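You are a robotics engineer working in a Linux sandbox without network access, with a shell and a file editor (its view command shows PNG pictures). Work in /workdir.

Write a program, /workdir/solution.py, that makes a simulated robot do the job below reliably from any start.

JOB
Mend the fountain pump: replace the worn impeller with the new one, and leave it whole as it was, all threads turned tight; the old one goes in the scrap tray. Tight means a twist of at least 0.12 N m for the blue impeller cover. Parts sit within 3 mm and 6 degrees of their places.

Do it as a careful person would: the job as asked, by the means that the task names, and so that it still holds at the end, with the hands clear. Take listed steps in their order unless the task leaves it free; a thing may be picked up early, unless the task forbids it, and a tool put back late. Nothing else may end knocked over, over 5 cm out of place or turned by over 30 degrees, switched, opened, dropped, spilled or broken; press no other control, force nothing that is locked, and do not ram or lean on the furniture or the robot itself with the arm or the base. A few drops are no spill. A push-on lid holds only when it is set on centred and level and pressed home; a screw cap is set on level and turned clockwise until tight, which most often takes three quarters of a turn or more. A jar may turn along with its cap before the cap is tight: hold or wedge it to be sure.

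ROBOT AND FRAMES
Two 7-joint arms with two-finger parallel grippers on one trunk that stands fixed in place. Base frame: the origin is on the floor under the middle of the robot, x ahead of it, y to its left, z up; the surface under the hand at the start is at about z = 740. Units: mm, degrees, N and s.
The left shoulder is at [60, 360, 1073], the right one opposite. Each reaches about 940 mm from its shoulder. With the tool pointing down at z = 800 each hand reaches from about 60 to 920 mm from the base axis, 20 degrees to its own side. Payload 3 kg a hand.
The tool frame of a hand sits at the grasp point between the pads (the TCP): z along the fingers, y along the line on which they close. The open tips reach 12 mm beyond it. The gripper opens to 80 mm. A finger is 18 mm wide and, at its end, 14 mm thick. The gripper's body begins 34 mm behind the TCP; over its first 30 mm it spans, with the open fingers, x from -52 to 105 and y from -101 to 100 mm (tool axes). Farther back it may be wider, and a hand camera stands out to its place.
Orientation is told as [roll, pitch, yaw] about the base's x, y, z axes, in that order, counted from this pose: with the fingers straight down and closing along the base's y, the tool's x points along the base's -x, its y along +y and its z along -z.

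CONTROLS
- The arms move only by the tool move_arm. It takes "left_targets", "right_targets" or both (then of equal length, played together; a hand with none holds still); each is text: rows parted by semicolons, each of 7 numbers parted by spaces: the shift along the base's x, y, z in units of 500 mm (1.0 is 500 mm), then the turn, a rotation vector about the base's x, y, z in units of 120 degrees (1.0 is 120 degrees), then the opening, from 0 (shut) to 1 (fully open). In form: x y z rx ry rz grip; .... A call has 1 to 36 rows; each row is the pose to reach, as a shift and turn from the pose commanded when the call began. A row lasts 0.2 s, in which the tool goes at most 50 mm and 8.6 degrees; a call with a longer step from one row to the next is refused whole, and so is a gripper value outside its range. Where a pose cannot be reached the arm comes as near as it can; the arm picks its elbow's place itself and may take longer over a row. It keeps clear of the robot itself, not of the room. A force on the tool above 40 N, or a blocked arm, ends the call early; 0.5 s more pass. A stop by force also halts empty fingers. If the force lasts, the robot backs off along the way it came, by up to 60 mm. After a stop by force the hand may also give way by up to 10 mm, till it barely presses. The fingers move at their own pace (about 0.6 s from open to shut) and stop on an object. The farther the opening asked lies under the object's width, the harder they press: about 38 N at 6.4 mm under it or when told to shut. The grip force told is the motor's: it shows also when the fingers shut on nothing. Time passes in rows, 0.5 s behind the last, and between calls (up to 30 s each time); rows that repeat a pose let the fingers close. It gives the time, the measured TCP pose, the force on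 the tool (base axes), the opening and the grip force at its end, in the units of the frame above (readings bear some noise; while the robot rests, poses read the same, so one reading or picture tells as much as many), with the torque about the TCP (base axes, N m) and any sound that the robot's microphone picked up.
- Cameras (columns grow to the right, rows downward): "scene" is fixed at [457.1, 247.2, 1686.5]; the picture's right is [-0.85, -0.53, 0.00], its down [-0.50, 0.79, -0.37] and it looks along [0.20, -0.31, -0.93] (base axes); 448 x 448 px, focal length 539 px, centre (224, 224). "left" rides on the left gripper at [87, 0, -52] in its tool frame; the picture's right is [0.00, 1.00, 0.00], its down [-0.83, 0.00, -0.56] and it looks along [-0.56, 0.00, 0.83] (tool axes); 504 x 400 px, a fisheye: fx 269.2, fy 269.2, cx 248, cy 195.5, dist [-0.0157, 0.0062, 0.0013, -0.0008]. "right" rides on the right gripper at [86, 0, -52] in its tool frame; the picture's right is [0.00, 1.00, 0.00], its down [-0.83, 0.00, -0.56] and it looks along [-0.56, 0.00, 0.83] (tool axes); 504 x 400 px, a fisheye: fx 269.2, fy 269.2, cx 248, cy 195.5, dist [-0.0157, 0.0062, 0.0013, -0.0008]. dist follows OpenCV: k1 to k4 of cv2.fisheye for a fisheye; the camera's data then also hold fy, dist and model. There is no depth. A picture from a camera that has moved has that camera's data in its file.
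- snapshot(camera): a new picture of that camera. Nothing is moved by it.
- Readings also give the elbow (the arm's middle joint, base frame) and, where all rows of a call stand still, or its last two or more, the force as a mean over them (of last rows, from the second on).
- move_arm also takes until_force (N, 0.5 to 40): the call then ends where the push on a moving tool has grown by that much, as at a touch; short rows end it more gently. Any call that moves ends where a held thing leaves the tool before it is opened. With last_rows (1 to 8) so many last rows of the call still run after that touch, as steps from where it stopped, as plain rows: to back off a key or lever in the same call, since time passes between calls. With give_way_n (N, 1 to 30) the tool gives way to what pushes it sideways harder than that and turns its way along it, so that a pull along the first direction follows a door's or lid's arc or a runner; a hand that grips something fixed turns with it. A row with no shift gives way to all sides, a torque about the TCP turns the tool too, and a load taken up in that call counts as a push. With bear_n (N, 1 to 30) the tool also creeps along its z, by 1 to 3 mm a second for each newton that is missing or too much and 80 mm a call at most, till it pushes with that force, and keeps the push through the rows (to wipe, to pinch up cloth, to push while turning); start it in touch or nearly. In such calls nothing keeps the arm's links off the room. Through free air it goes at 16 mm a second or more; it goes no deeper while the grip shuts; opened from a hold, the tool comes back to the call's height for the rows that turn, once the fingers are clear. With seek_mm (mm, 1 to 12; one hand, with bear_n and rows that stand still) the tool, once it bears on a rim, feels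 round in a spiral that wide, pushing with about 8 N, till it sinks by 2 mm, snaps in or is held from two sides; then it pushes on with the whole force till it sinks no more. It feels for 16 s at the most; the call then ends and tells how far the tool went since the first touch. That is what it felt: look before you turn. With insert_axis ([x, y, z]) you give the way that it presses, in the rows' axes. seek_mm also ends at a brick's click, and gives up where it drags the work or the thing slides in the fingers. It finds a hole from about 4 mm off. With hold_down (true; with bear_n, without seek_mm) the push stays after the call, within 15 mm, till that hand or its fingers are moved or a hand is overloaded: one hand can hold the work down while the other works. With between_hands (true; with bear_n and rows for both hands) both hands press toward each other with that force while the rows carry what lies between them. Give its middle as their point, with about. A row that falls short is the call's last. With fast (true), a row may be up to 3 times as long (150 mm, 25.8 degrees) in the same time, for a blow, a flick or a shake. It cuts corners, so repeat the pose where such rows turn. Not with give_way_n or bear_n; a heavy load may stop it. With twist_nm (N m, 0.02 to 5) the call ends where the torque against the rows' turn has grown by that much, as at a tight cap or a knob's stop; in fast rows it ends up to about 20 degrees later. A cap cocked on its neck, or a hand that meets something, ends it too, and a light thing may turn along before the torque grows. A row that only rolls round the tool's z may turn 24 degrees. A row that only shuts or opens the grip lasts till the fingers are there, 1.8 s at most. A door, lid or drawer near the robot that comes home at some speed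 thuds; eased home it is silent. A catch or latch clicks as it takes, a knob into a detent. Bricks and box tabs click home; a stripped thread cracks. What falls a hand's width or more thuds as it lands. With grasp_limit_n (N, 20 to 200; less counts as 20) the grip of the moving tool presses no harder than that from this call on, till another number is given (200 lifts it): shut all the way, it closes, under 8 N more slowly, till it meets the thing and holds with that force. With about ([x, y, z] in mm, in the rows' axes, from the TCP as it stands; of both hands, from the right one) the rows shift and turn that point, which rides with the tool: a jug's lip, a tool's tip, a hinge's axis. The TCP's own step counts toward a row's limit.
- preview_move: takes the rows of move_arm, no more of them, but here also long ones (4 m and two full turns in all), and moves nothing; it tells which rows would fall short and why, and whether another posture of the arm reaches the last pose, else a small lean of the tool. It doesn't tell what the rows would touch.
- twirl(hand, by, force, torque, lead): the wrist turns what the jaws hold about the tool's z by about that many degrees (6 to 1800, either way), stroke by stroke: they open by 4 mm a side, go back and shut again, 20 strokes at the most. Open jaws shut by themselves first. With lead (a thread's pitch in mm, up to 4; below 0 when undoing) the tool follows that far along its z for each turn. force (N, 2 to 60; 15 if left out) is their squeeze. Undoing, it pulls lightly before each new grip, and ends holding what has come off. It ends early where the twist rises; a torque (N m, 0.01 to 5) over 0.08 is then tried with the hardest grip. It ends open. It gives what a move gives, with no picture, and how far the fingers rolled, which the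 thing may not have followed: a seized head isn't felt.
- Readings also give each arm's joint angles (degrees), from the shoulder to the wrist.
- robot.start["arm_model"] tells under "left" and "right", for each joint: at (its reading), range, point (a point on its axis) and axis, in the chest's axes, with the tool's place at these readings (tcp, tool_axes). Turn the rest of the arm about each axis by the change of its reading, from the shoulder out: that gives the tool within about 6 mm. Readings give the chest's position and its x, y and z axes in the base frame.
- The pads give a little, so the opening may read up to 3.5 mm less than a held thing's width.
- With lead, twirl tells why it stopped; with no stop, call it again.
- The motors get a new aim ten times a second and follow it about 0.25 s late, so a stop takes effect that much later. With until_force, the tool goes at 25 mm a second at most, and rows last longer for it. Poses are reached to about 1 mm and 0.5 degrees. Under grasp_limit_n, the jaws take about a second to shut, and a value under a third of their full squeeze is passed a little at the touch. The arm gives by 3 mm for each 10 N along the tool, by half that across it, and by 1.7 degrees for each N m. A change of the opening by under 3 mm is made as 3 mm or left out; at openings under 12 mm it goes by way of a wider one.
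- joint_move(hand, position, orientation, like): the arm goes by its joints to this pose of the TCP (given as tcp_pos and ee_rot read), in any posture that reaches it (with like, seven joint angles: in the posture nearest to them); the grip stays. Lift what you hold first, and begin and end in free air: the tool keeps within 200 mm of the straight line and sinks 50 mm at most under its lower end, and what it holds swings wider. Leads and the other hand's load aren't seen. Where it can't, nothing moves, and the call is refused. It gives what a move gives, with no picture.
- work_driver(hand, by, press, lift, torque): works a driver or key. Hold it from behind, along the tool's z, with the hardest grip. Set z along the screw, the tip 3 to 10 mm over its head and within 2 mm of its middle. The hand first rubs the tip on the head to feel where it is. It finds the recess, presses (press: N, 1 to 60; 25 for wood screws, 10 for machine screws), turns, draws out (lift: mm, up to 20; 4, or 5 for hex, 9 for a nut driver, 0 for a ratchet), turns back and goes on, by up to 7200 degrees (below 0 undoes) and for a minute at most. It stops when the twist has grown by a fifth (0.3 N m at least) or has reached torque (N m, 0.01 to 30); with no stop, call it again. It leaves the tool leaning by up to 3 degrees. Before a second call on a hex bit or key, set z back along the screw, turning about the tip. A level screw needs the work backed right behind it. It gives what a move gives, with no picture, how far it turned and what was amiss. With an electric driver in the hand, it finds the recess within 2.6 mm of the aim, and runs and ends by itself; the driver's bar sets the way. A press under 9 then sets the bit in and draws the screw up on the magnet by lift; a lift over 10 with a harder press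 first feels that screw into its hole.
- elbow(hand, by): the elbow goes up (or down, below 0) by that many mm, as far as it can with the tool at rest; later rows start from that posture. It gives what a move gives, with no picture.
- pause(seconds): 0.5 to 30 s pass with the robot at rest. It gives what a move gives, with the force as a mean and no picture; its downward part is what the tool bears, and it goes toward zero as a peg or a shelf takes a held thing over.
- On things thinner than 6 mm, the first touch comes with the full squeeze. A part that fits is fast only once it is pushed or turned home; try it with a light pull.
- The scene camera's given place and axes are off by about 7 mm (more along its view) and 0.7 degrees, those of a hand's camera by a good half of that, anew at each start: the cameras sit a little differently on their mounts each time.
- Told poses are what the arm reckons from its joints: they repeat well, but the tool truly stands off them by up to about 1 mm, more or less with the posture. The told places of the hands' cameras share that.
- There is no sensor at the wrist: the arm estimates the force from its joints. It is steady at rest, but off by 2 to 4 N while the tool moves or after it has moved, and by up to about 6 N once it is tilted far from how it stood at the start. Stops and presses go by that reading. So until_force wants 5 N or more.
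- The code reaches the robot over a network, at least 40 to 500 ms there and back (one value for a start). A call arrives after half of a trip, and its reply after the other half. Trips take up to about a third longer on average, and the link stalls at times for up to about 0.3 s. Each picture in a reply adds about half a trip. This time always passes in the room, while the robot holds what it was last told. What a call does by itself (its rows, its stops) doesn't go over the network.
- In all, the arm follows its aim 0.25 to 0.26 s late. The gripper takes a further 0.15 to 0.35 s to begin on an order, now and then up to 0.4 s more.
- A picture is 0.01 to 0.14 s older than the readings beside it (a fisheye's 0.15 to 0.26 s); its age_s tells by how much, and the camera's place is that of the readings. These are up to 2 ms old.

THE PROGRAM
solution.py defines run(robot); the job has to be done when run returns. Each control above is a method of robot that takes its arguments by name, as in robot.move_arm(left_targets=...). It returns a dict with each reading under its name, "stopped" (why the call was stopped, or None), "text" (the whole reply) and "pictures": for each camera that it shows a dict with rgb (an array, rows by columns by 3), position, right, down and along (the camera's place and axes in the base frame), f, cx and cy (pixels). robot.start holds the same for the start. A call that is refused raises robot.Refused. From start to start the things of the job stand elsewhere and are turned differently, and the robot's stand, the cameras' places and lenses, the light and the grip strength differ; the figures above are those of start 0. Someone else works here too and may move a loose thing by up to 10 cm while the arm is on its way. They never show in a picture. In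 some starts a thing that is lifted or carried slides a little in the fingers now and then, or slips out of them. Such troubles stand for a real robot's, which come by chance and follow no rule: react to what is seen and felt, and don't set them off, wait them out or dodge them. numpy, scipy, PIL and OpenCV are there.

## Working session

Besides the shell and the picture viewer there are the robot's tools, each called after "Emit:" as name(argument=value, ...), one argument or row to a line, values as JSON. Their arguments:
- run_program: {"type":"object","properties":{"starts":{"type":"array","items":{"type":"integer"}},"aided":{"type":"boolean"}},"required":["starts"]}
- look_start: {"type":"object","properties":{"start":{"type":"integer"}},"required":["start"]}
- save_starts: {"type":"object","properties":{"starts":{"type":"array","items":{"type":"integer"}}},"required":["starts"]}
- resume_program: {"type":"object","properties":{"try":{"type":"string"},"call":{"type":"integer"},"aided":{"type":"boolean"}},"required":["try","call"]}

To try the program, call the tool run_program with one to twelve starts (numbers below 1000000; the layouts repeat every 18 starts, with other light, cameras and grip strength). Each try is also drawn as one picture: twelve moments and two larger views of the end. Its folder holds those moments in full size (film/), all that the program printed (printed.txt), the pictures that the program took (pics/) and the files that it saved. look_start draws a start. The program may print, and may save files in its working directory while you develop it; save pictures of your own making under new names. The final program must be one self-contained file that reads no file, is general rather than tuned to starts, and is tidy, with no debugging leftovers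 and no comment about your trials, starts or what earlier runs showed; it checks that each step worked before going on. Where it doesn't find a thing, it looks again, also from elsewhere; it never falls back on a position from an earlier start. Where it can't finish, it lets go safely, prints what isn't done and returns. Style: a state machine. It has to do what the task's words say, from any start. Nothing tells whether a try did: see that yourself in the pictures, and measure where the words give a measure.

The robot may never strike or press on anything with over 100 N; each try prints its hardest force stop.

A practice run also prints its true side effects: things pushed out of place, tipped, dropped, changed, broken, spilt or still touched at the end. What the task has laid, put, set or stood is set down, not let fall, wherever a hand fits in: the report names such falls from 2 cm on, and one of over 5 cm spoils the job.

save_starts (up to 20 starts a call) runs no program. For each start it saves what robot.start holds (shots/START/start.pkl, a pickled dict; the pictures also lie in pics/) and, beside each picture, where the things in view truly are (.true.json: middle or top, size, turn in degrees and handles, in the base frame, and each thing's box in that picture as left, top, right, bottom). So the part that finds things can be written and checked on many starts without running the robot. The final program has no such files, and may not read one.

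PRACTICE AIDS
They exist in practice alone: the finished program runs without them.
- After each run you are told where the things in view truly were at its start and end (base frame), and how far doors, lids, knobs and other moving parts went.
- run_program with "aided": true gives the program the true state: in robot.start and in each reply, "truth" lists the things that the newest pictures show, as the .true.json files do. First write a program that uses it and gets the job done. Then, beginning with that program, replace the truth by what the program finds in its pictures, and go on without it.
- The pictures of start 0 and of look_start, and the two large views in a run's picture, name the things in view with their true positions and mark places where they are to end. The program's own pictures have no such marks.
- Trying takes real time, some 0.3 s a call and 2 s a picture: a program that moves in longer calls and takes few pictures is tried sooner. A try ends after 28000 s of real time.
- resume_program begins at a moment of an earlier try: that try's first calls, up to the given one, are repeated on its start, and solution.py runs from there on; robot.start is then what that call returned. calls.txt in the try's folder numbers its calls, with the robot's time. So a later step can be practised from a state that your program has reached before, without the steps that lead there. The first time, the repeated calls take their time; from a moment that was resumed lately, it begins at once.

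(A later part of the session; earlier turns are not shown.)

```bash
cd /workdir; cat src/3_arm.py src/4_bench.py
```

```text
# ---------------------------------------------------------------- the arms

TRAVEL = BENCH + 160    # height at which an empty hand clears all but the leaflet
EASY_POSTURE = [0, -28, 0, 158, 0, 50, 0]   # the joints of an arm at its rest, elbow up


class Setback(Exception):
    """A step did not work."""


class Pose(NamedTuple):
    """A hand's grasp point and bearing. The jaws always close level; a tilt above 0 lifts the camera."""
    point: np.ndarray
    yaw: float
    tilt: float = 0.0

    @property
    def axes(self):
        return turned(self.yaw, 180 + self.tilt)

    def raised(self, height):
        return self._replace(point=self.point + height * UP)

    def at_height(self, z):
        return self.raised(z - self.point[2])

    def at_least(self, z):
        return self.at_height(max(z, self.point[2]))

    def steps_to(self, goal, length, angle):
        turn = np.hypot(goal.yaw - self.yaw, goal.tilt - self.tilt)
        count = int(max(np.linalg.norm(goal.point - self.point) / length, turn / angle)) + 1
        return [Pose(*(a + (b - a) * step / count for a, b in zip(self, goal))) for step in range(1, count + 1)]


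class Arm:
    """One arm with its hand and camera."""

    def __init__(self, robot, side):
        self.robot, self.side = robot, side
        self.sign = 1 if side == 'left' else -1
        self.shoulder = np.array([60.0, 360.0 * self.sign, 1073.0])
        self.rest = Pose(np.array([420.0, 380.0 * self.sign, 1000.0]), 0.0)
        self.mount_error = np.zeros(3)
        self.opening = 80.0
        self.held = None        # the name of what the hand carries
        self.load = None        # its body, in the tool frame
        self.gripped_width = 0.0
        self.sounds = ''
        self.read(robot.start)
        self.pose = Pose(self.point, 0.0)
        self.adopt_measured_pose()

    def read(self, reply):
        self.point = np.array(reply[f'{self.side}_tcp_pos'])
        turn = Rotation.from_euler('xyz', reply[f'{self.side}_ee_rot'], degrees=True)
        self.axes = turn.as_matrix() @ turned(0, 180)
        self.joints = np.array(reply[f'{self.side}_joint angles'])
        self.width = reply[f'{self.side}_grip_width']
        self.force = np.array(reply.get(f'{self.side}_mean force', reply[f'{self.side}_contact_force']))
        self.sounds += ''.join(line for line in reply['text'].splitlines() if line.startswith('heard'))
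        return reply

    def heard(self, sound):
        """Whether this sound came since the last time that this was asked."""
        sounds, self.sounds = self.sounds, ''
        return sound in sounds

    def adopt_measured_pose(self):
        yaw = self.pose.yaw + wrapped(heading(self.axes[:, 1]) - 90 - self.pose.yaw)
        ahead = self.axes[:, 2] @ turned(yaw)
        self.pose = Pose(self.point, yaw, np.degrees(np.arctan2(-ahead[0], -ahead[2])))
        self.aimed_axes = self.axes

    def is_at(self, pose, tolerance):
        turn = Rotation.from_matrix(self.axes.T @ pose.axes).magnitude()
        return np.linalg.norm(self.point - pose.point) < tolerance and np.degrees(turn) < tolerance * 0.7

    def targets(self, poses):
        """The rows for these poses, led in by a few more where the hand stands askew."""
        turns = Rotation.from_matrix([pose.axes @ self.aimed_axes.T for pose in poses]).as_rotvec(degrees=True)
        rows = np.c_[[(pose.point - self.pose.point) / 500 for pose in poses], turns / 120]
        lead_in = np.linspace(0, rows[0], int(np.linalg.norm(turns[0]) / 8.3) + 1, endpoint=False)[1:]
        lines = (' '.join(f'{value:.6f}' for value in (*row, self.opening / 80)) for row in (*lead_in, *rows))
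        return {f'{self.side}_targets': '; '.join(lines)}

    def move(self, goal=None, step=45, turn=8, still=0, **options):
        """Go straight to a pose, in rows of this length and angle. Tells why the arm stopped, if it did."""
        goal = goal or self.pose
        poses = self.pose.steps_to(goal, step, turn) + [goal] * still
        while poses:
            batch = [pose for pose in poses[:30] if abs(pose.yaw - self.pose.yaw) < 150]
            poses = poses[len(batch):]
            stopped = self.read(self.robot.move_arm(**self.targets(batch), **options))['stopped']
            self.pose, self.aimed_axes = batch[-1], batch[-1].axes
            if stopped or 'bear_n' in options or not self.is_at(self.pose, 4):
                self.adopt_measured_pose()
            if self.held and self.width < self.gripped_width - 4:
                name, self.held, self.load = self.held, None, None
                raise Setback(f'the {name} slipped out of the fingers')
            if stopped:
                return stopped
        return None

    def go(self, goal, **options):
        """Move through free air, gently where that is down among the things, and make sure that the hand arrives."""
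        if goal.point[2] < min(self.pose.point[2] - 8, TRAVEL - 5):
            options = {'step': 10, 'until_force': 12}
        for attempt in range(3):
            if attempt == 2:
                self.read(self.robot.elbow(hand=self.side, by=150))
            force = self.force
            if self.move(goal, **options) or np.linalg.norm(self.force - force) > 15:
                break
            if self.is_at(goal, 4):
                return
        raise Setback(f'the {self.side} hand did not get to its pose')

    def follow(self, poses, **options):
        for pose in poses:
            if not self.is_at(pose, 1.3) or abs(pose.yaw - self.pose.yaw) > 5:
                self.go(pose, **options)

    def follow_warily(self, poses):
        """Carry a heavy load in short legs, so that it isn't dragged far if it slides down onto the bench."""
        for pose in poses:
            for leg in self.pose.steps_to(pose, 40, 14):
                self.confirm_grip()
                self.follow([leg], step=25, turn=7, until_force=10)

    def rise(self):
        """Lift the empty hand clear of the things. Close to the shoulder it has to go outward first."""
        try:
            self.follow([self.pose.at_least(TRAVEL)], step=25)
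        except Setback:
            outward = self.pose._replace(point=self.point + turned(heading(self.point - self.shoulder)) @ (50, 0, 15))
            self.follow([outward, outward.at_least(TRAVEL)], step=10, until_force=12)

    def unwind(self):
        """Bring the arm to its rest by its joints, if it is stuck on the way or stands there in a twisted posture."""
        if not self.is_at(self.rest, 4) or abs(self.joints - EASY_POSTURE).max() > 30:
            self.move(self.pose.at_least(self.rest.point[2]))
            self.read(self.robot.joint_move(hand=self.side, position=self.rest.point.tolist(),
                                            orientation=[0, 0, 0], like=EASY_POSTURE))
            self.pose = self.rest
            self.adopt_measured_pose()

    def feel_to(self, goal, force=6, step=2):
        """Move gently till the pose is reached (True) or the hand truly bears on something (False)."""
        for _ in range(8):
            before = self.point
            if not self.move(goal, step=step, until_force=force):
                return True
            if np.linalg.norm(self.point - before) < 0.8:
                break
        return False

    def open(self, opening):
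        self.held = self.load = None
        self.opening = min(opening, 80)
        self.move(still=1)

    def shut(self, width):
        """Close the fingers. Tells whether they found something of this width."""
        self.opening = 0
        self.move(still=2)
        self.gripped_width = self.width
        return abs(self.width - width) < 3.5

    def confirm_grip(self):
        """The fingers close a little further once a load has slid down to their tips."""
        if self.width < self.gripped_width - 0.55:
            raise Setback(f'the {self.held} has slid in the fingers')

    def take_load(self, name, body):
        self.held, self.load = name, body.seen_from(self)

    def load_at(self, pose=None):
        return self.load.carried_by(pose or self)

    def hand(self):
        return hand_at(self, self.width)

    def look(self):
        """A picture, taken once the arm has been at rest for longer than a picture is old."""
        self.read(self.robot.pause(seconds=0.5))
        picture = self.robot.snapshot(camera=self.side)['pictures'][self.side]
        return View(picture, Body(finger_shape(round(self.width)), self.point, self.axes), self.mount_error)

    def within_reach(self, pose, cramped=False):
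        """A quick guess from the arm's length, the range of its wrist and the room that the other arm leaves."""
        wrist = pose.point - 207 * pose.axes[:, 2] - self.shoulder
        along = wrist @ pose.axes[:, 2]
        across = np.sqrt(wrist @ wrist - along ** 2) - 88
        return (apart(wrist, (0, 0)) > (295 if cramped else 335) and np.hypot(along, across) < 708
                and -195 < self.sign * (pose.yaw - heading(wrist)) < 105 and self.sign * wrist[1] > -600)

    def can_follow(self, *poses):
        """Whether the robot itself finds this way to be in reach."""
        rows = [row for a, b in zip((self.pose, *poses), poses) for row in a.steps_to(b, 400, 60)]
        try:
            return 'fall short' not in self.robot.preview_move(**self.targets(rows))['text']
        except self.robot.Refused:
            return False


# ---------------------------------------------------------------- what is on the bench

GOOD = 0.45             # least quality of a match that is believed
HOLLOW = 0.7            # the open end of cage or cover is darker inside than this share of its rim
THINGS = 'leaflet', 'pump', 'tray', 'cover', 'cage', 'worn impeller', 'new impeller'
IN_SHADE = {'cover': ['grey'], 'new impeller': ['grey', 'pale']}    # there blue looks grey, and wood dark
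CAGE_TOP = Shape(cylinder(29, 38, 42), faint=[cylinder(29, 0, 39)])
STEM = Shape(cylinder(6.3, 52, 66), faint=[cylinder(15, 34, 46), cylinder(6.3, 44, 54)])
SEATED_MARKS = {        # what shows of each part when it is outermost on the pump; None is the empty well
    'cage': (CAGE_TOP, 'pale'),
    'cover': (PARTS['cover'].shape, 'blue'),
    'worn impeller': (STEM, 'ochre'),
    'new impeller': (STEM, 'pale'),
    None: (Shape(cylinder(16.7, 71.9, 72)), 'black'),
}
ALOFT_MARKS = {         # what shows of each part when it lies on the pump or leans on something
    'cage': (CAGE_TOP, 'pale'),
    'cover': (PARTS['cover'].shape, 'blue'),
    'worn impeller': (PARTS['worn impeller'].shape, 'ochre'),
    'new impeller': (Shape(*ROTOR, faint=[MAGNET]), 'pale'),
}


def seat_of(name):
    return (PARTS[name].seat if name else 0) * UP


class Bench:
    """Where things are, how they are found, and what room they leave."""

    def __init__(self, arms):
        self.arms = arms
        self.things = {}                                    # the bodies that stand or lie about, by name
        self.stack = ['worn impeller', 'cover', 'cage']     # the parts on the pump, innermost first
        self.fast = {'cover', 'cage'}                       # those that are turned tight or snapped on
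        self.lost_at = None                                 # where something last went astray

    @property
    def top(self):
        return self.stack[-1] if self.stack else None

    def part(self, name):
        return pump_part(self.top) if name == 'pump' else PARTS[name]

    def restack(self, stack):
        self.stack = stack
        self.fast &= set(stack)
        self.things['pump'] = self.things['pump']._replace(shape=self.part('pump').shape)

    def forget(self, name):
        if name in self.things:
            self.lost_at = self.things.pop(name).middle

    def missing(self):
        known = [*self.things, *self.stack, *(arm.held for arm in self.arms)]
        return [name for name in THINGS if name not in known]

    def loose_parts(self):
        return [name for name in self.things if name in ALOFT_MARKS]

    def is_aloft(self, name):
        """Whether a thing lies on another or leans on it."""
        body = self.things[name]
        return body.lowest > BENCH + 9 or abs(body.tilt - self.part(name).settled(body).tilt) > 10

    def is_in_tray(self, name):
        return name in self.things and 'tray' in self.things and self.things[name].is_over(self.things['tray'], -9)

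    # Finding things

    def sights(self, views, name, colour=None):
        """The views, with all else covered that may show this colour."""
        colour = colour or self.part(name).colour
        others = {other: body for other, body in self.things.items() if other != name}
        if colour == 'pale':
            others.pop('pump', None)
        if colour in ('grey', 'grey or dark', 'pale'):
            alike, hands = list(others.values()), [arm.hand() for arm in self.arms]
        else:
            alike, hands = [body for other, body in others.items() if other == 'leaflet'], []
        return [Sight(view, colour, [view.fingers, *alike, *(h for h in hands if apart(h.origin, view.eye) > 110)])
                for view in views]

    def track(self, views, name):
        """Fit a thing where it is believed to rest."""
        body = self.part(name).settled(self.things[name])
        colours = self.part(name).colour, *IN_SHADE.get(name, ())
        is_round = name in ALOFT_MARKS and not body.leans   # then its outline tells no turn
        return best(fit(self.sights(views, name, colour), lambda values: resting(body.shape, *values, body.tilt),
                        (*body.origin[:2], body.yaw), (20, 20, 0.1 if is_round else 20)) for colour in colours)

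    def could_be(self, name, body):
        """Whether there is room for a thing in this place: on the bench, and not inside the pump."""
        pump = self.things.get('pump') if name != 'pump' else None
        inside = pump and body.middle[2] < BENCH + 50 and body.gap(pump) < -7
        return body.origin[0] < 1000 and abs(body.origin[1]) < 490 and not inside

    def detect(self, views, name, scope):
        """The best fit of a thing on the bench, in any way that it can rest, within scope of where it was."""
        part, sights = self.part(name), self.sights(views, name)
        large = name == 'leaflet'
        scales = (60, 30, 15, 5, 2) if large else (10, 5, 2, 1)
        spots = [spot for sight in sights for spot in sight.patches(part.shape, anywhere=large)]
        doubt = 0.15 if self.lost_at is None else 0.05      # that it lies on its side
        matches = []
        for spot, tilt in product(filter(scope, spots), part.rests[:2]):
            for yaw in range(0, 360, 60) if tilt or name in ('pump', 'tray') else (0,):
                start = spot - turned(yaw, tilt) @ part.shape.middle * (not large)
                match = fit(sights, lambda values: resting(part.shape, *values, tilt),
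                            (*start[:2], yaw), (100, 100, 200), scales)
                if self.could_be(name, match.body):
                    matches.append(match._replace(agreement=match.agreement - doubt * (tilt > 0)))
        return best(matches)

    def detect_aloft(self, views, name, scope):
        """The best fit of a part at any height and in any attitude, wherever two views agree on a patch."""
        shape, colour = ALOFT_MARKS[name]
        sights, centre = self.sights(views, name, colour), np.vstack(shape.clear_pieces).mean(axis=0)

        def place(values):
            axes = turned(*values[3:])
            return Body(shape, values[:3] - axes @ centre, axes)

        crossings = [crossing(views, spots) for spots in product(*(sight.patches(shape) for sight in sights))]
        seeds = [point for point, miss in crossings if miss < 14 and 0 < point[2] - BENCH < 135]
        matches = []
        for seed, yaw, tilt in product(filter(scope, seeds), range(0, 360, 90), (20, 75)):
            match = fit(sights, place, (*seed, yaw, tilt), (30, 30, 30, 100, 60))
            body = match.body._replace(shape=PARTS[name].shape)
            if self.could_be(name, body):
                matches.append(match._replace(body=body, agreement=match.agreement - 0.12))
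        return best(matches)

    def update(self, views, name):
        """Find a thing in these views, or forget where it is."""
        match = self.track(views, name) if name in self.things else best([])
        searches = [self.detect]

        def scope(spot):
            """A thing that is still seen may only have toppled; one that isn't may have been moved."""
            radius = 50 if match.agreement > GOOD - 0.05 else 140
            return name not in self.things or apart(spot, self.things[name].middle) < radius

        if name in ALOFT_MARKS and len(views) == 2 and self.lost_at is not None:
            searches.append(self.detect_aloft)
        for search in searches:
            if match.quality < GOOD + 0.15:
                found = search(views, name, scope)
                if found.quality > max(GOOD, match.quality + 0.1 * (name in self.things)):
                    match = found
        if match.agreement < GOOD - 0.1:
            self.forget(name)
            return False
        self.things[name] = self.right_way_round(views, match.body) if self.part(name).is_cup else match.body
        return True

    @staticmethod
    def right_way_round(views, body):
        """Cage and cover have the same outline either way up: the open end, dark inside, is the foot."""
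        for view, top in product(views[::-1], (True, False)):
            shading = Sight(view, 'grey', [view.fingers]).shading(body, 2 * body.shape.middle[2] * top)
            if shading is not None:
                return body.reversed() if (shading < HOLLOW) == top else body
        return body

    def is_seated(self, name, body):
        """Whether this body of a part is about where it belongs on the pump."""
        off = body.origin - self.things['pump'].origin - seat_of(name)
        return apart(off, (0, 0)) < 10 and abs(off[2]) < 9 and body.tilt < 12

    def seen_on_pump(self, views, name, least=0.58):
        """Where the pump's foot would be if this part were home on top of it; None if it isn't there."""
        shape, colour = SEATED_MARKS[name]
        match = fit(self.sights(views, 'pump', colour), lambda foot: Body(shape, foot + seat_of(name), np.eye(3)),
                    self.things['pump'].origin, (8, 8, 4))
        return match.values if match.quality > least and self.is_seated(name, match.body) else None

    def take_stock(self, views, names):
        """Look for these things afresh. A part that has fallen back onto the pump has to sit there squarely."""
        for name in names:
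            if name not in SEATED_MARKS or 'pump' not in self.things or self.lost_at is None:
                self.update(views, name)
            elif ((name not in self.things and self.seen_on_pump(views, name, least=0.64) is not None)
                  or (self.update(views, name) and self.is_seated(name, self.things[name]))):
                self.things.pop(name, None)
                self.restack(self.stack + [name])

    # Room to move

    def room(self, arm, pose, opening=None, ignoring=(), load=None):
        """The least gap that a hand and its load leave at a pose; below zero they collide."""
        hand = hand_at(pose, opening or arm.width)
        if hand.lowest < BENCH + 2:
            return -1.0
        movers = [hand] + ([load] if load else [arm.load_at(pose)] if arm.load else [])
        others = [body for name, body in self.things.items() if name not in ignoring]
        others += [other.hand() for other in self.arms if other is not arm and other.side not in ignoring]
        return min((mover.gap(other) for mover in movers for other in others), default=40.0)

    def route(self, arm, start, goal):
        """Poses that lead from start to goal with room to spare, or None."""
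        margin = max(1.0, min(14.0, self.room(arm, start) - 2, self.room(arm, goal) - 2))

        def clear(a, b):
            steps = a.steps_to(b, 14, 7)
            return all(self.room(arm, pose) > margin for pose in steps[::4] + steps)

        if clear(start, goal):
            return [goal]
        height = max(start.point[2], goal.point[2])
        spots = sorted((np.array([x, y, height]) for x in range(360, 820, 45) for y in range(-400, 460, 45)),
                       key=lambda spot: apart(start.point, spot) + apart(spot, goal.point))
        for spot, share in product(spots[:110], (0.5, 0.0, 1.0)):
            via = Pose(spot, *(a + (b - a) * share for a, b in zip(start[1:], goal[1:])))
            if arm.within_reach(via) and self.room(arm, via) > margin and clear(start, via) and clear(via, goal):
                return [via, goal]
        return None
```

```bash
cd /workdir; cat src/5_hands.py
```

```text
# ---------------------------------------------------------------- handling

LOOK = 65               # how far over a grasp the hand stops to look
CARRY = 14              # how high a thing is carried over the bench
CLEARANCE = {'cage': 108, 'cover': 108, 'worn impeller': 91, 'new impeller': 91}    # and over the pump
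VANTAGES = ((560, 130, 0, -15), (700, 260, -25, 0), (450, 200, 0, 20),     # x, y, yaw and tilt of the left hand
            (620, -20, -60, 0), (520, 60, -150, 0), (560, 300, 60, 0))


class Grasp(NamedTuple):
    name: str
    arm: Arm
    pose: Pose


def spots_near(wish, radius, spacing=25):
    """Places on the bench, the nearest first."""
    offsets = np.arange(-(radius // spacing), radius // spacing + 1) * spacing
    spots = [np.array([wish[0] + dx, wish[1] + dy, BENCH]) for dx, dy in product(offsets, offsets)]
    return sorted((spot for spot in spots if spot[0] > 400 and abs(spot[1]) < 450 and apart(spot, wish) <= radius),
                  key=lambda spot: apart(spot, wish))


def gripped(body, pose):
    """A thing as the closing jaws leave it: one that lies aslant to them is turned to lie along them."""
    turn = turned((pose.yaw - body.yaw + 90) % 180 - 90 if body.leans else 0)
    return Body(body.shape, pose.point + turn @ (body.origin - pose.point), turn @ body.axes)


def pinches(body):
    """The poses at which an upright hand pinches a lying part by its foot or by its two ends, each with its width."""
    length, diameter = 2 * body.shape.middle[2], 2 * body.shape.pieces[0][:, 0].max()
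    for quarter_turns in (0, -2, 2, -1, 1, -3, 3):
        height, width = (length / 2, length) if quarter_turns % 2 else (12, diameter)
        yield Pose(body.to_world(height * UP), body.yaw + 90 * quarter_turns).at_least(BENCH + 16), width


def upright_tilt(load):
    """The tilt of a hand at which its load stands upright."""
    return wrapped(180 - np.degrees(np.arctan2(load.axes[0, 2], load.axes[2, 2])))


def placing(load, spot, yaw, tilt=None):
    """The pose of a hand that rests its load on this point; upright, unless the hand's tilt is given."""
    pose = Pose(np.zeros(3), yaw, upright_tilt(load) if tilt is None else tilt)
    body = load.carried_by(pose)
    return pose._replace(point=spot - (*body.origin[:2], body.lowest))


def placing_tilts(part, load):
    """The tilts at which a hand can set its load down, each with a cost that grows the less upright it ends."""
    for rest in sorted({*part.rests, *(-tilt for tilt in part.rests)} - {-180}, key=abs):
        exact = wrapped(upright_tilt(load) + rest)
        for short in (0, 5, 10) if part.is_cup else (0,):
            tilt = exact - short * np.sign(exact)
            if -45 < tilt < 83 and hand_at(placing(load, BENCH * UP, 0, tilt), 80).lowest > BENCH + 3:
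                yield tilt, 3 * abs(rest) + 5 * short + abs(tilt)
                break


class Hands:
    """Looking for things, picking them up, carrying them and setting them down."""

    def __init__(self, robot):
        self.arms = self.left, self.right = Arm(robot, 'left'), Arm(robot, 'right')
        self.bench = Bench(self.arms)
        self.things = self.bench.things
        self.pump_is_held = False
        self.vantages = deque(VANTAGES)

    # Moving empty hands

    def travel(self, arm, goal):
        """Take an empty hand up, over and down to a pose in free air."""
        self.make_way_for(arm)
        start = arm.pose.at_least(TRAVEL)
        route = self.bench.route(arm, start, goal.at_least(TRAVEL))
        if not route:
            raise Setback(f'there is no free way for the {arm.side} hand')
        arm.follow([start, *route, goal])

    def idle_hands(self):
        """The hands that will make way."""
        return ['left'] if self.pump_is_held else ['left', 'right']

    def make_way_for(self, arm):
        if arm is self.right:
            self.release_pump()
            self.withdraw(self.left)
        elif not self.pump_is_held:
            self.withdraw(self.right)

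    def withdraw(self, arm):
        """Take an empty hand out of the way."""
        arm.rise()
        with suppress(Setback):
            arm.follow(self.bench.route(arm, arm.pose, arm.rest) or [arm.rest])
        arm.unwind()

    def release_pump(self):
        if self.pump_is_held:
            self.pump_is_held = False
            self.right.open(80)
            self.right.go(self.right.pose.raised(LOOK))

    # Looking

    def calibrate(self, arm):
        """Find how the camera sits on its mount, from the fingers seen against bare wood."""
        for y in (280, 360, 200):
            arm.go(Pose(np.array([440.0, y * arm.sign, TRAVEL + 60]), 0.0, 35.0))
            view = arm.look()
            sight, fingers = Sight(view, 'grey or dark'), view.fingers
            match = best(fit([sight], lambda error: fingers._replace(origin=fingers.to_world(-error)), guess, 8)
                         for guess in product((-6, 6), (0,), (-6, 6)))
            if match.quality > GOOD:
                arm.mount_error = arm.mount_error + match.values
                return
        raise Setback(f'the {arm.side} camera does not show its fingers clearly')

    def outlooks(self):
        """Hands and poses to look from: first round the place where a thing was lost, then all over the bench."""
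        if self.bench.lost_at is not None:
            centre = np.array([*self.bench.lost_at[:2], BENCH + 200])
            for yaw in (-50, -130, 50, 130):
                poses = [Pose(centre + turned(yaw) @ (ahead, 0, 0), yaw, tilt) for ahead, tilt in ((-30, 5), (90, 35))]
                yield from [(arm, pose) for pose, arm in product(poses, self.arms) if arm.within_reach(pose)][:1]
        for x, y, yaw, tilt in list(self.vantages):
            self.vantages.rotate(-1)
            for arm in self.arms:
                yield arm, Pose(np.array([x, y * arm.sign, BENCH + 290]), yaw * arm.sign, tilt)

    def look_from(self, arm, pose):
        """A view from this pose, or None if the hand can't get there."""
        if self.bench.room(arm, pose, 80, self.idle_hands()) < 10:
            return None
        arm.opening = 80
        try:
            self.travel(arm, pose)
        except Setback:
            self.withdraw(arm)
            return None
        return arm.look()

    def look_at(self, arm, name):
        """Look at a thing from close by. Tells whether it rests as it was believed to."""
        before = self.things[name]
        if not self.bench.update([arm.look()], name):
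            raise Setback(f'the {name} is no longer in its place')
        after = self.things[name]
        telling = 0 if name == 'pump' else 2
        return apart(after.middle, before.middle) < 15 and after.axes[:, telling] @ before.axes[:, telling] > 0.975

    def confirm(self, arm, name):
        if not self.look_at(arm, name):
            raise Setback(f'the {name} does not rest where or how it was believed to')

    # Picking up

    def opening_for(self, name):
        return min(80, self.bench.part(name).width + 34)

    def grasp_at(self, name, yaw, tilt):
        """The pose that grips a thing on its axis, the fingertips equally far down its side at any slant."""
        body, part = self.things[name], self.bench.part(name)
        if part.is_cup and body.tilt > 135:
            body = body.reversed()
        along = min(1.0, abs(turned(yaw, tilt)[:, 2] @ body.axes[:, 2]))
        tips = 12 * along + 9 * np.sqrt(1 - along ** 2)
        return Pose(body.to_world((part.grip - 12 + tips) * UP), yaw, tilt)

    def bearings(self, name, straight):
        """The yaws and tilts at which the jaws can take a thing, each with a cost."""
        body = self.things[name]
        if body.tilt < 8:
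            return product(range(-210, 211, 15), (0,) if straight else range(-40, 41, 10), (0,))
        tilts = () if straight else range(-25, 61, 5)
        if not body.leans:
            return product(range(-210, 211, 15), tilts, (0,))
        return [(body.yaw + half_turns + aslant, tilt, 2 * abs(aslant))
                for half_turns, aslant, tilt in product(range(-360, 361, 180), (0, -15, 15, -30, 30), tilts)]

    def grasp_options(self, name, arms, straight, destination):
        """The grasps in reach, also at the destination if there is one. Those that leave it upright cost least."""
        body, part = self.things[name], self.bench.part(name)
        for yaw, tilt, cost in self.bearings(name, straight):
            ends = [self.grasp_at(name, yaw, tilt)]
            load = gripped(body, ends[0]).seen_from(ends[0])
            if destination:
                ends.append(placing(load, destination.origin, yaw + wrapped(destination.yaw - body.yaw)))
            reaching = [arm for arm in arms if all(arm.within_reach(end, cramped=True) for end in ends)]
            placing_costs = [placing_cost for _, placing_cost in placing_tilts(part, load)] if reaching else []
            for arm in reaching if placing_costs else ():
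                awkward = abs(ends[-1].yaw + 60 * (arm is self.left)) / 15 + 40 * (not all(map(arm.within_reach, ends)))
                yield cost + abs(tilt) + min(placing_costs) + awkward + 25 * arms.index(arm), arm, ends, load

    def grasp_room(self, arm, name, ends, load, ignoring):
        """The least gap round a hand that comes down on a thing, and later lets go of it."""
        opening = self.opening_for(name)
        room = 2 * Body(hand_shape(round(opening)), np.zeros(3), np.eye(3)).gap(load)
        for height, end in product((0, 25, LOOK), ends):
            if room > 0:
                room = min(room, self.bench.room(arm, end.raised(height), opening, [name, *ignoring]))
        return room

    def roomy_grasps(self, name, options, ignoring):
        """Those of these grasps that leave room for the hand, the best first. A close fit adds to the cost."""
        ranked = []
        for cost, arm, ends, load in sorted(options, key=itemgetter(0)):
            while ranked and ranked[0][0] <= cost:
                yield ranked.pop(0)
            room = self.grasp_room(arm, name, ends, load, [*ignoring, *self.idle_hands()])
            if room > 2:
                ranked = sorted(ranked + [(cost + 3 * max(0, 16 - room), arm, ends)], key=itemgetter(0))
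        yield from ranked

    def choose_grasp(self, name, arms, straight=False, destination=None, ignoring=()):
        """The best way for one of these arms to grip a thing, or None."""
        options = self.grasp_options(name, arms, straight, destination)
        for _, arm, ends in islice(self.roomy_grasps(name, options, ignoring), 80):
            self.make_way_for(arm)
            if arm.can_follow(arm.pose.at_least(TRAVEL), ends[0].at_least(TRAVEL), *ends):
                return Grasp(name, arm, ends[0])
        return None

    def any_grasp(self, name, **options):
        """The best grasp of either hand; if need be, both first let go and start afresh from their rest."""
        if grasp := self.choose_grasp(name, self.arms, **options):
            return grasp
        self.release_pump()
        for arm in self.arms:
            self.withdraw(arm)
        return self.choose_grasp(name, self.arms, **options)

    def pick(self, grasp):
        """Grip a loose thing, looking at it on the way down, and lift it."""
        name, arm, pose = grasp
        arm.opening = self.opening_for(name)
        self.travel(arm, pose.raised(LOOK))
        for height in (22, 0):
            if not self.bench.is_aloft(name):
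                self.confirm(arm, name)
            pose = self.grasp_at(name, pose.yaw, pose.tilt)
            arm.follow([pose.at_height(arm.pose.point[2])], step=5)
            if not arm.feel_to(pose.raised(height), force=8, step=4):
                self.bench.forget(name)
                raise Setback(f'the fingers met something on the way to the {name}')
        body = gripped(self.things[name], pose)
        self.bench.forget(name)
        if not arm.shut(self.bench.part(name).width):
            raise Setback(f'the fingers missed the {name}')
        centring = arm.axes[:, 1] * (arm.axes[:, 1] @ (arm.point - pose.point))
        arm.take_load(name, body._replace(origin=body.origin + centring))
        arm.go(arm.pose.raised(CARRY), step=8)

    # Carrying and setting down

    def confirm_load(self, arm):
        """Look whether the load still sits between the fingers as it was gripped."""
        arm.confirm_grip()
        load, view = arm.load_at(), arm.look()
        across = np.cross(load.middle - view.eye, arm.axes[:, 1])
        across /= np.linalg.norm(across)
        sights = self.bench.sights([view], arm.held)
        match = best(fit(sights, lambda shift: load._replace(origin=load.origin + across * shift), [guess], [5])
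                     for guess in (0, -7, 7))
        if match.in_view > 0.2 and (abs(match.values[0]) > 3.5 or match.agreement < 0.33):
            raise Setback(f'the {arm.held} has slid in the fingers')

    def leave_pump(self, arm):
        """Take a part up off the pump and out past its end."""
        over = arm.pose.raised(max(0, BENCH + CLEARANCE[arm.held] - arm.load_at().lowest))
        arm.follow([over], step=12)
        beside = self.things['pump'].to_world(np.array([-90, 0, over.point[2] - BENCH]))
        arm.go(over._replace(point=beside), step=25)

    def carry(self, arm, goal):
        """Take the load low over the bench to its goal: round what is in the way, or else over it."""
        for lift in (CARRY, 50, 80, 115):
            ends = [pose.raised(BENCH + lift - arm.load_at(pose).lowest) for pose in (arm.pose, goal)]
            if abs(goal.tilt - arm.pose.tilt) > 12:
                ends = [pose.at_least(BENCH + 75) for pose in ends]
            route = self.bench.route(arm, *ends)
            if route and self.bench.room(arm, ends[0]) > min(1, self.bench.room(arm, arm.pose) - 1):
                if arm.held == 'pump':
                    arm.follow_warily([ends[0], *route])
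                else:
                    arm.follow([ends[0], *route], step=25, turn=7)
                return
        raise Setback(f'there is no free way for the {arm.held}')

    def set_down(self, arm, goal):
        """Lower the load till it bears, let go, lift the hand off it and see where it rests."""
        name, part = arm.held, self.bench.part(arm.held)
        if arm.point[2] > goal.point[2] + 30:
            arm.go(goal.raised(25))
        arm.feel_to(goal.raised(-5))
        self.things[name] = part.settled(arm.load_at())
        arm.open(arm.gripped_width + 22)
        arm.go(arm.pose.raised(LOOK), step=20)
        self.look_at(arm, name)

    def free_place(self, arm, wish, yaw=None, clear_of=None, as_it_lies=False):
        """A pose near the wished place that sets the load down as upright as may be, with room to grip it again."""
        tilts = [(arm.pose.tilt, 0)] if as_it_lies else placing_tilts(self.bench.part(arm.held), arm.load)
        yaws = sorted(range(-180, 181, 30), key=lambda other: abs(other - (arm.pose.yaw if yaw is None else yaw)))
        for (tilt, _), least in product(sorted(tilts, key=itemgetter(1)), (28, 8)):
            refusals = 0
            for spot, bearing in product(spots_near(wish, 200), yaws):
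                goal = placing(arm.load, spot, bearing, tilt)
                load = arm.load_at(goal)
                regrips = [Pose(goal.point + 12 * UP, bearing, slant) for slant in (-25, 50) if load.tilt > 45]
                if (all(arm.within_reach(pose) for pose in (goal, *regrips))
                        and not (clear_of and load.gap(clear_of) < 25)
                        and all(self.bench.room(arm, pose, 80, load=load) > least for pose in (goal, *regrips))):
                    if arm.can_follow(goal.raised(30), goal):
                        return goal
                    refusals += 1
                    if refusals > 30:
                        break
        raise Setback(f'there is no place to put the {arm.held}')

    def park(self, arm, wish, clear_of=None):
        if 'pump' in self.things and arm.load_at().is_over(self.things['pump'], 12):
            self.leave_pump(arm)
        goal = self.free_place(arm, wish, clear_of=clear_of)
        self.carry(arm, goal)
        self.set_down(arm, goal)
        if abs(goal.tilt) > 12:
            self.withdraw(arm)
```

Emit:
run_program(
  starts=[3000,3001,3002,3003,3004,3005,3006,3007,3008,3009,3010,3011],
)

```text
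start 3000: the program ran to its end; ended at 925 s after 510 calls; force stops 0; side effects: none; picture: runs/045_start3000/film.png
truly, at the start (base frame, mm): fountain pump middle [748.0, 36.0, 784.0], turned -157.0 degrees; new impeller middle [850.0, -5.0, 773.0], turned -173.0 degrees; blue impeller cover middle [769.0, 44.0, 810.0], turned -157.0 degrees; grey strainer cage middle [769.0, 44.0, 819.0], turned -157.0 degrees; scrap tray top [810.0, -285.0, 744.0], turned -90.0 degrees; scrap tray middle [810.0, -285.0, 757.0], turned -90.0 degrees
truly, at the end (base frame, mm): fountain pump middle [748.0, 34.0, 784.0], turned -158.0 degrees; blue impeller cover middle [769.0, 43.0, 810.0], turned 171.0 degrees; grey strainer cage middle [769.0, 43.0, 819.0], turned -156.0 degrees; worn impeller middle [810.0, -287.0, 777.0], turned -117.0 degrees; scrap tray top [810.0, -285.0, 744.0], turned -90.0 degrees
take_out_worn: the worn impeller slipped out of the fingers
put_in_new: the new impeller slipped out of the fingers
The pump is mended.

start 3001: the program ran to its end; ended at 711 s after 465 calls; force stops 0; side effects: none; picture: runs/045_start3001/film.png
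truly, at the start (base frame, mm): fountain pump middle [664.0, -14.0, 784.0], turned -89.0 degrees; new impeller middle [651.0, 80.0, 773.0], turned -51.0 degrees; blue impeller cover middle [663.0, 9.0, 810.0], turned -89.0 degrees; grey strainer cage middle [663.0, 9.0, 819.0], turned -89.0 degrees; scrap tray top [710.0, -235.0, 744.0], turned -90.0 degrees; scrap tray middle [710.0, -235.0, 757.0], turned -90.0 degrees
truly, at the end (base frame, mm): fountain pump middle [664.0, -13.0, 784.0], turned -90.0 degrees; blue impeller cover middle [664.0, 10.0, 810.0], turned -122.0 degrees; grey strainer cage middle [664.0, 10.0, 819.0], turned -162.0 degrees; worn impeller middle [714.0, -236.0, 777.0], turned 40.0 degrees; scrap tray top [710.0, -235.0, 744.0], turned -90.0 degrees; scrap tray middle [710.0, -235.0, 757.0], turned -90.0 degrees
put_on_cage: the cage has slid in the fingers
put_on_cage: the cage does not rest where or how it was believed to
scrap_worn: the worn impeller slipped out of the fingers
The pump is mended.

start 3002: the program ran to its end; ended at 753 s after 453 calls; force stops 0; side effects: none; picture: runs/045_start3002/film.png
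truly, at the start (base frame, mm): fountain pump middle [738.0, -28.0, 784.0], turned -137.0 degrees; new impeller middle [815.0, 110.0, 773.0], turned 79.0 degrees; blue impeller cover middle [754.0, -13.0, 810.0], turned -137.0 degrees; grey strainer cage middle [754.0, -13.0, 819.0], turned -137.0 degrees; scrap tray top [760.0, -235.0, 744.0], turned -90.0 degrees; scrap tray middle [760.0, -235.0, 757.0], turned -90.0 degrees
truly, at the end (base frame, mm): fountain pump middle [737.0, -29.0, 784.0], turned -138.0 degrees; blue impeller cover middle [754.0, -14.0, 810.0], turned -172.0 degrees; grey strainer cage middle [754.0, -14.0, 819.0], turned 142.0 degrees; worn impeller middle [763.0, -236.0, 777.0], turned -99.0 degrees; scrap tray top [760.0, -235.0, 744.0], turned -90.0 degrees; scrap tray middle [760.0, -235.0, 757.0], turned -90.0 degrees
put_on_cage: the cage does not rest where or how it was believed to
put_on_cage: the cage has slid in the fingers
scrap_worn: the worn impeller has slid in the fingers
The pump is mended.

start 3003: the program ran to its end; ended at 818 s after 421 calls; force stops 0; side effects: none; picture: runs/045_start3003/film.png
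truly, at the start (base frame, mm): fountain pump middle [773.0, -59.0, 784.0], turned -109.0 degrees; new impeller middle [803.0, 52.0, 773.0], turned -12.0 degrees; blue impeller cover middle [780.0, -38.0, 810.0], turned -109.0 degrees; grey strainer cage middle [780.0, -38.0, 819.0], turned -109.0 degrees; scrap tray top [760.0, -285.0, 744.0], turned -90.0 degrees; scrap tray middle [760.0, -285.0, 757.0], turned -90.0 degrees; leaflet middle [952.0, 48.0, 873.0], turned -87.0 degrees
truly, at the end (base frame, mm): fountain pump middle [774.0, -57.0, 784.0], turned -108.0 degrees; blue impeller cover middle [781.0, -36.0, 810.0], turned -140.0 degrees; grey strainer cage middle [781.0, -36.0, 819.0], turned -112.0 degrees; worn impeller middle [764.0, -285.0, 777.0], turned -176.0 degrees; scrap tray top [760.0, -285.0, 744.0], turned -90.0 degrees; scrap tray middle [760.0, -285.0, 757.0], turned -90.0 degrees
bring_pump: the pump does not rest where or how it was believed to
take_out_worn: the worn impeller slipped out of the fingers
The pump is mended.

start 3004: the program ran to its end; ended at 641 s after 377 calls; force stops 0; side effects: none; picture: runs/045_start3004/film.png
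truly, at the start (base frame, mm): fountain pump middle [701.0, 92.0, 784.0], turned -64.0 degrees; new impeller middle [734.0, 215.0, 773.0], turned -167.0 degrees; blue impeller cover middle [691.0, 112.0, 810.0], turned -64.0 degrees; grey strainer cage middle [691.0, 112.0, 819.0], turned -64.0 degrees; scrap tray top [760.0, -185.0, 744.0], turned -90.0 degrees; scrap tray middle [760.0, -185.0, 757.0], turned -90.0 degrees
truly, at the end (base frame, mm): fountain pump middle [700.0, 96.0, 784.0], turned -65.0 degrees; blue impeller cover middle [691.0, 116.0, 810.0], turned -97.0 degrees; grey strainer cage middle [691.0, 116.0, 819.0], turned -62.0 degrees; worn impeller middle [759.0, -185.0, 777.0], turned -90.0 degrees; scrap tray top [760.0, -185.0, 744.0], turned -90.0 degrees
The pump is mended.

start 3005: the program ran to its end; ended at 709 s after 381 calls; force stops 0; side effects: none; picture: runs/045_start3005/film.png
truly, at the start (base frame, mm): fountain pump middle [769.0, -44.0, 784.0], turned -65.0 degrees; new impeller middle [710.0, 160.0, 773.0], turned 151.0 degrees; blue impeller cover middle [759.0, -24.0, 810.0], turned -65.0 degrees; grey strainer cage middle [759.0, -24.0, 819.0], turned -65.0 degrees; scrap tray top [760.0, -235.0, 744.0], turned -90.0 degrees; scrap tray middle [760.0, -235.0, 757.0], turned -90.0 degrees
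truly, at the end (base frame, mm): fountain pump middle [768.0, -42.0, 784.0], turned -67.0 degrees; blue impeller cover middle [760.0, -22.0, 810.0], turned -100.0 degrees; grey strainer cage middle [760.0, -22.0, 819.0], turned -143.0 degrees; worn impeller middle [764.0, -237.0, 777.0], turned -90.0 degrees; scrap tray top [760.0, -235.0, 744.0], turned -90.0 degrees; scrap tray middle [760.0, -235.0, 757.0], turned -90.0 degrees
take_off_cage: the cage slipped out of the fingers
The pump is mended.

start 3006: the program ran to its end; ended at 651 s after 394 calls; force stops 0; side effects: none; picture: runs/045_start3006/film.png
truly, at the start (base frame, mm): fountain pump middle [624.0, 87.0, 784.0], turned -93.0 degrees; new impeller middle [717.0, 59.0, 773.0], turned -88.0 degrees; blue impeller cover middle [625.0, 109.0, 810.0], turned -93.0 degrees; grey strainer cage middle [625.0, 109.0, 819.0], turned -93.0 degrees; scrap tray top [655.0, -156.0, 744.0], turned -77.0 degrees; scrap tray middle [655.0, -156.0, 757.0], turned -77.0 degrees
truly, at the end (base frame, mm): fountain pump middle [625.0, 88.0, 784.0], turned -94.0 degrees; blue impeller cover middle [626.0, 110.0, 810.0], turned -126.0 degrees; grey strainer cage middle [626.0, 110.0, 819.0], turned -92.0 degrees; worn impeller middle [656.0, -157.0, 777.0], turned -89.0 degrees; scrap tray top [655.0, -156.0, 744.0], turned -77.0 degrees; scrap tray middle [655.0, -156.0, 757.0], turned -77.0 degrees
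scrap_worn: the worn impeller has slid in the fingers
The pump is mended.

start 3007: the program ran to its end; ended at 661 s after 387 calls; force stops 0; side effects: none; picture: runs/045_start3007/film.png
truly, at the start (base frame, mm): fountain pump middle [689.0, 45.0, 784.0], turned -109.0 degrees; new impeller middle [799.0, 18.0, 773.0], turned 10.0 degrees; blue impeller cover middle [696.0, 66.0, 810.0], turned -109.0 degrees; grey strainer cage middle [696.0, 66.0, 819.0], turned -109.0 degrees; scrap tray top [760.0, -235.0, 744.0], turned -90.0 degrees; scrap tray middle [760.0, -235.0, 757.0], turned -90.0 degrees; leaflet middle [984.0, 65.0, 873.0], turned -91.0 degrees
truly, at the end (base frame, mm): fountain pump middle [689.0, 46.0, 784.0], turned -111.0 degrees; blue impeller cover middle [697.0, 67.0, 810.0], turned -145.0 degrees; grey strainer cage middle [697.0, 67.0, 819.0], turned -108.0 degrees; worn impeller middle [764.0, -236.0, 777.0], turned -90.0 degrees; scrap tray top [760.0, -235.0, 744.0], turned -90.0 degrees; scrap tray middle [760.0, -235.0, 757.0], turned -90.0 degrees
The pump is mended.

start 3008: the program ran to its end; ended at 615 s after 381 calls; force stops 0; side effects: none; picture: runs/045_start3008/film.png
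truly, at the start (base frame, mm): fountain pump middle [715.0, 72.0, 784.0], turned -55.0 degrees; new impeller middle [724.0, 338.0, 773.0], turned -6.0 degrees; blue impeller cover middle [702.0, 91.0, 810.0], turned -55.0 degrees; grey strainer cage middle [702.0, 91.0, 819.0], turned -55.0 degrees; scrap tray top [720.0, -93.0, 744.0], turned -175.0 degrees; scrap tray middle [720.0, -93.0, 757.0], turned -175.0 degrees; leaflet middle [916.0, -31.0, 873.0], turned -90.0 degrees
truly, at the end (base frame, mm): fountain pump middle [716.0, 74.0, 784.0], turned -56.0 degrees; blue impeller cover middle [704.0, 92.0, 810.0], turned -89.0 degrees; grey strainer cage middle [704.0, 92.0, 819.0], turned -53.0 degrees; worn impeller middle [721.0, -93.0, 777.0], turned -90.0 degrees; scrap tray top [720.0, -93.0, 744.0], turned -175.0 degrees
The pump is mended.

start 3009: the program ran to its end; ended at 685 s after 419 calls; force stops 0; side effects: none; picture: runs/045_start3009/film.png
truly, at the start (base frame, mm): fountain pump middle [686.0, -125.0, 784.0], turned -112.0 degrees; new impeller middle [724.0, 10.0, 773.0], turned -26.0 degrees; blue impeller cover middle [694.0, -104.0, 810.0], turned -112.0 degrees; grey strainer cage middle [694.0, -104.0, 819.0], turned -112.0 degrees; scrap tray top [710.0, -335.0, 744.0], turned -90.0 degrees; scrap tray middle [710.0, -335.0, 757.0], turned -90.0 degrees; leaflet middle [887.0, 16.0, 873.0], turned -87.0 degrees
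truly, at the end (base frame, mm): fountain pump middle [686.0, -124.0, 784.0], turned -115.0 degrees; blue impeller cover middle [695.0, -104.0, 810.0], turned -146.0 degrees; grey strainer cage middle [695.0, -104.0, 819.0], turned -112.0 degrees; worn impeller middle [713.0, -336.0, 777.0], turned 165.0 degrees; scrap tray top [710.0, -335.0, 744.0], turned -90.0 degrees; scrap tray middle [710.0, -335.0, 757.0], turned -90.0 degrees
scrap_worn: the worn impeller slipped out of the fingers
The pump is mended.

start 3010: the program ran to its end; ended at 649 s after 401 calls; force stops 0; side effects: none; picture: runs/045_start3010/film.png
truly, at the start (base frame, mm): fountain pump middle [731.0, 115.0, 784.0], turned -114.0 degrees; new impeller middle [870.0, 254.0, 773.0], turned -125.0 degrees; blue impeller cover middle [740.0, 136.0, 810.0], turned -114.0 degrees; grey strainer cage middle [740.0, 136.0, 819.0], turned -114.0 degrees; scrap tray top [710.0, -135.0, 744.0], turned -90.0 degrees; scrap tray middle [710.0, -135.0, 757.0], turned -90.0 degrees; leaflet middle [930.0, -16.0, 873.0], turned -85.0 degrees
truly, at the end (base frame, mm): fountain pump middle [729.0, 116.0, 784.0], turned -117.0 degrees; blue impeller cover middle [740.0, 137.0, 810.0], turned -149.0 degrees; grey strainer cage middle [740.0, 137.0, 819.0], turned -114.0 degrees; worn impeller middle [711.0, -135.0, 777.0], turned -89.0 degrees; scrap tray top [710.0, -135.0, 744.0], turned -90.0 degrees
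The pump is mended.

start 3011: the program ran to its end; ended at 805 s after 421 calls; force stops 0; side effects: none; picture: runs/045_start3011/film.png
truly, at the start (base frame, mm): fountain pump middle [762.0, -38.0, 784.0], turned -56.0 degrees; new impeller middle [667.0, 20.0, 773.0], turned -24.0 degrees; blue impeller cover middle [749.0, -19.0, 810.0], turned -56.0 degrees; grey strainer cage middle [749.0, -19.0, 819.0], turned -56.0 degrees; scrap tray top [760.0, -235.0, 744.0], turned -90.0 degrees; scrap tray middle [760.0, -235.0, 757.0], turned -90.0 degrees
truly, at the end (base frame, mm): fountain pump middle [760.0, -37.0, 784.0], turned -56.0 degrees; blue impeller cover middle [748.0, -18.0, 810.0], turned -87.0 degrees; grey strainer cage middle [748.0, -18.0, 819.0], turned -129.0 degrees; worn impeller middle [761.0, -237.0, 777.0], turned -89.0 degrees; scrap tray top [760.0, -235.0, 744.0], turned -90.0 degrees; scrap tray middle [760.0, -235.0, 757.0], turned -90.0 degrees
put_on_cage: the cage slipped out of the fingers
scrap_worn: the worn impeller has slid in the fingers
The pump is mended.
```

```bash
cd /workdir; cat tools/ends.py; cat tools/inside.py; python3 tools/ends.py 045; cp view/v.png view/ends45.png; python3 tools/inside.py 045; cp view/v.png view/inside45.png; ls runs/045_start3000; cat runs/045_start3000/printed.txt
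```

```text
"""for each run: the last hand picture before the cover goes on, and the end of the scene"""
import sys, glob, os, cv2, numpy as np
runs = sorted(glob.glob(f'/workdir/runs/{sys.argv[1]}_*'))
tiles = []
for r in runs:
    im = cv2.imread(r + '/film.png')[600:1000, 120:520].copy()
    cv2.putText(im, r.split('_start')[1], (5, 390), 0, 0.8, (0, 255, 255), 2); tiles.append(im)
while len(tiles) % 4: tiles.append(np.zeros_like(tiles[0]))
cv2.imwrite('/workdir/view/v.png', np.vstack([np.hstack(tiles[i:i + 4]) for i in range(0, len(tiles), 4)]))
"""for each run: the last hand picture of the pump with the cover outermost"""
import sys, glob, json, cv2, numpy as np
tiles = []
for r in sorted(glob.glob(f'/workdir/runs/{sys.argv[1]}_*')):
    pick = None
    for p in sorted(glob.glob(r + '/pics/*_left.png')):
        c = json.load(open(p[:-4] + '.json')); im = cv2.imread(p)
        pos = np.array(c.get('position', c.get('pos')))
        if abs(pos[2] - 952) < 4 and np.hypot(pos[0] - 480, pos[1] - 40) < 170:
            t = im[130:290, 168:328]; f = t.astype(float)
            if ((f[..., 0] > 1.5 * f[..., 2]) & (f[..., 0] > 70)).sum() > 1500: pick = t
    t = cv2.resize(pick if pick is not None else np.zeros((9, 9, 3), np.uint8), (240, 240), interpolation=cv2.INTER_CUBIC)
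    cv2.putText(t, r.split('_start')[1], (5, 20), 0, 0.6, (0, 255, 255), 2); tiles.append(t)
while len(tiles) % 6: tiles.append(np.zeros_like(tiles[0]))
cv2.imwrite('/workdir/view/v.png', np.vstack([np.hstack(tiles[i:i + 6]) for i in range(0, len(tiles), 6)]))
calls.txt
film
film.png
pics
printed.txt
solution.py
take_out_worn: the worn impeller slipped out of the fingers
put_in_new: the new impeller slipped out of the fingers
The pump is mended.
```

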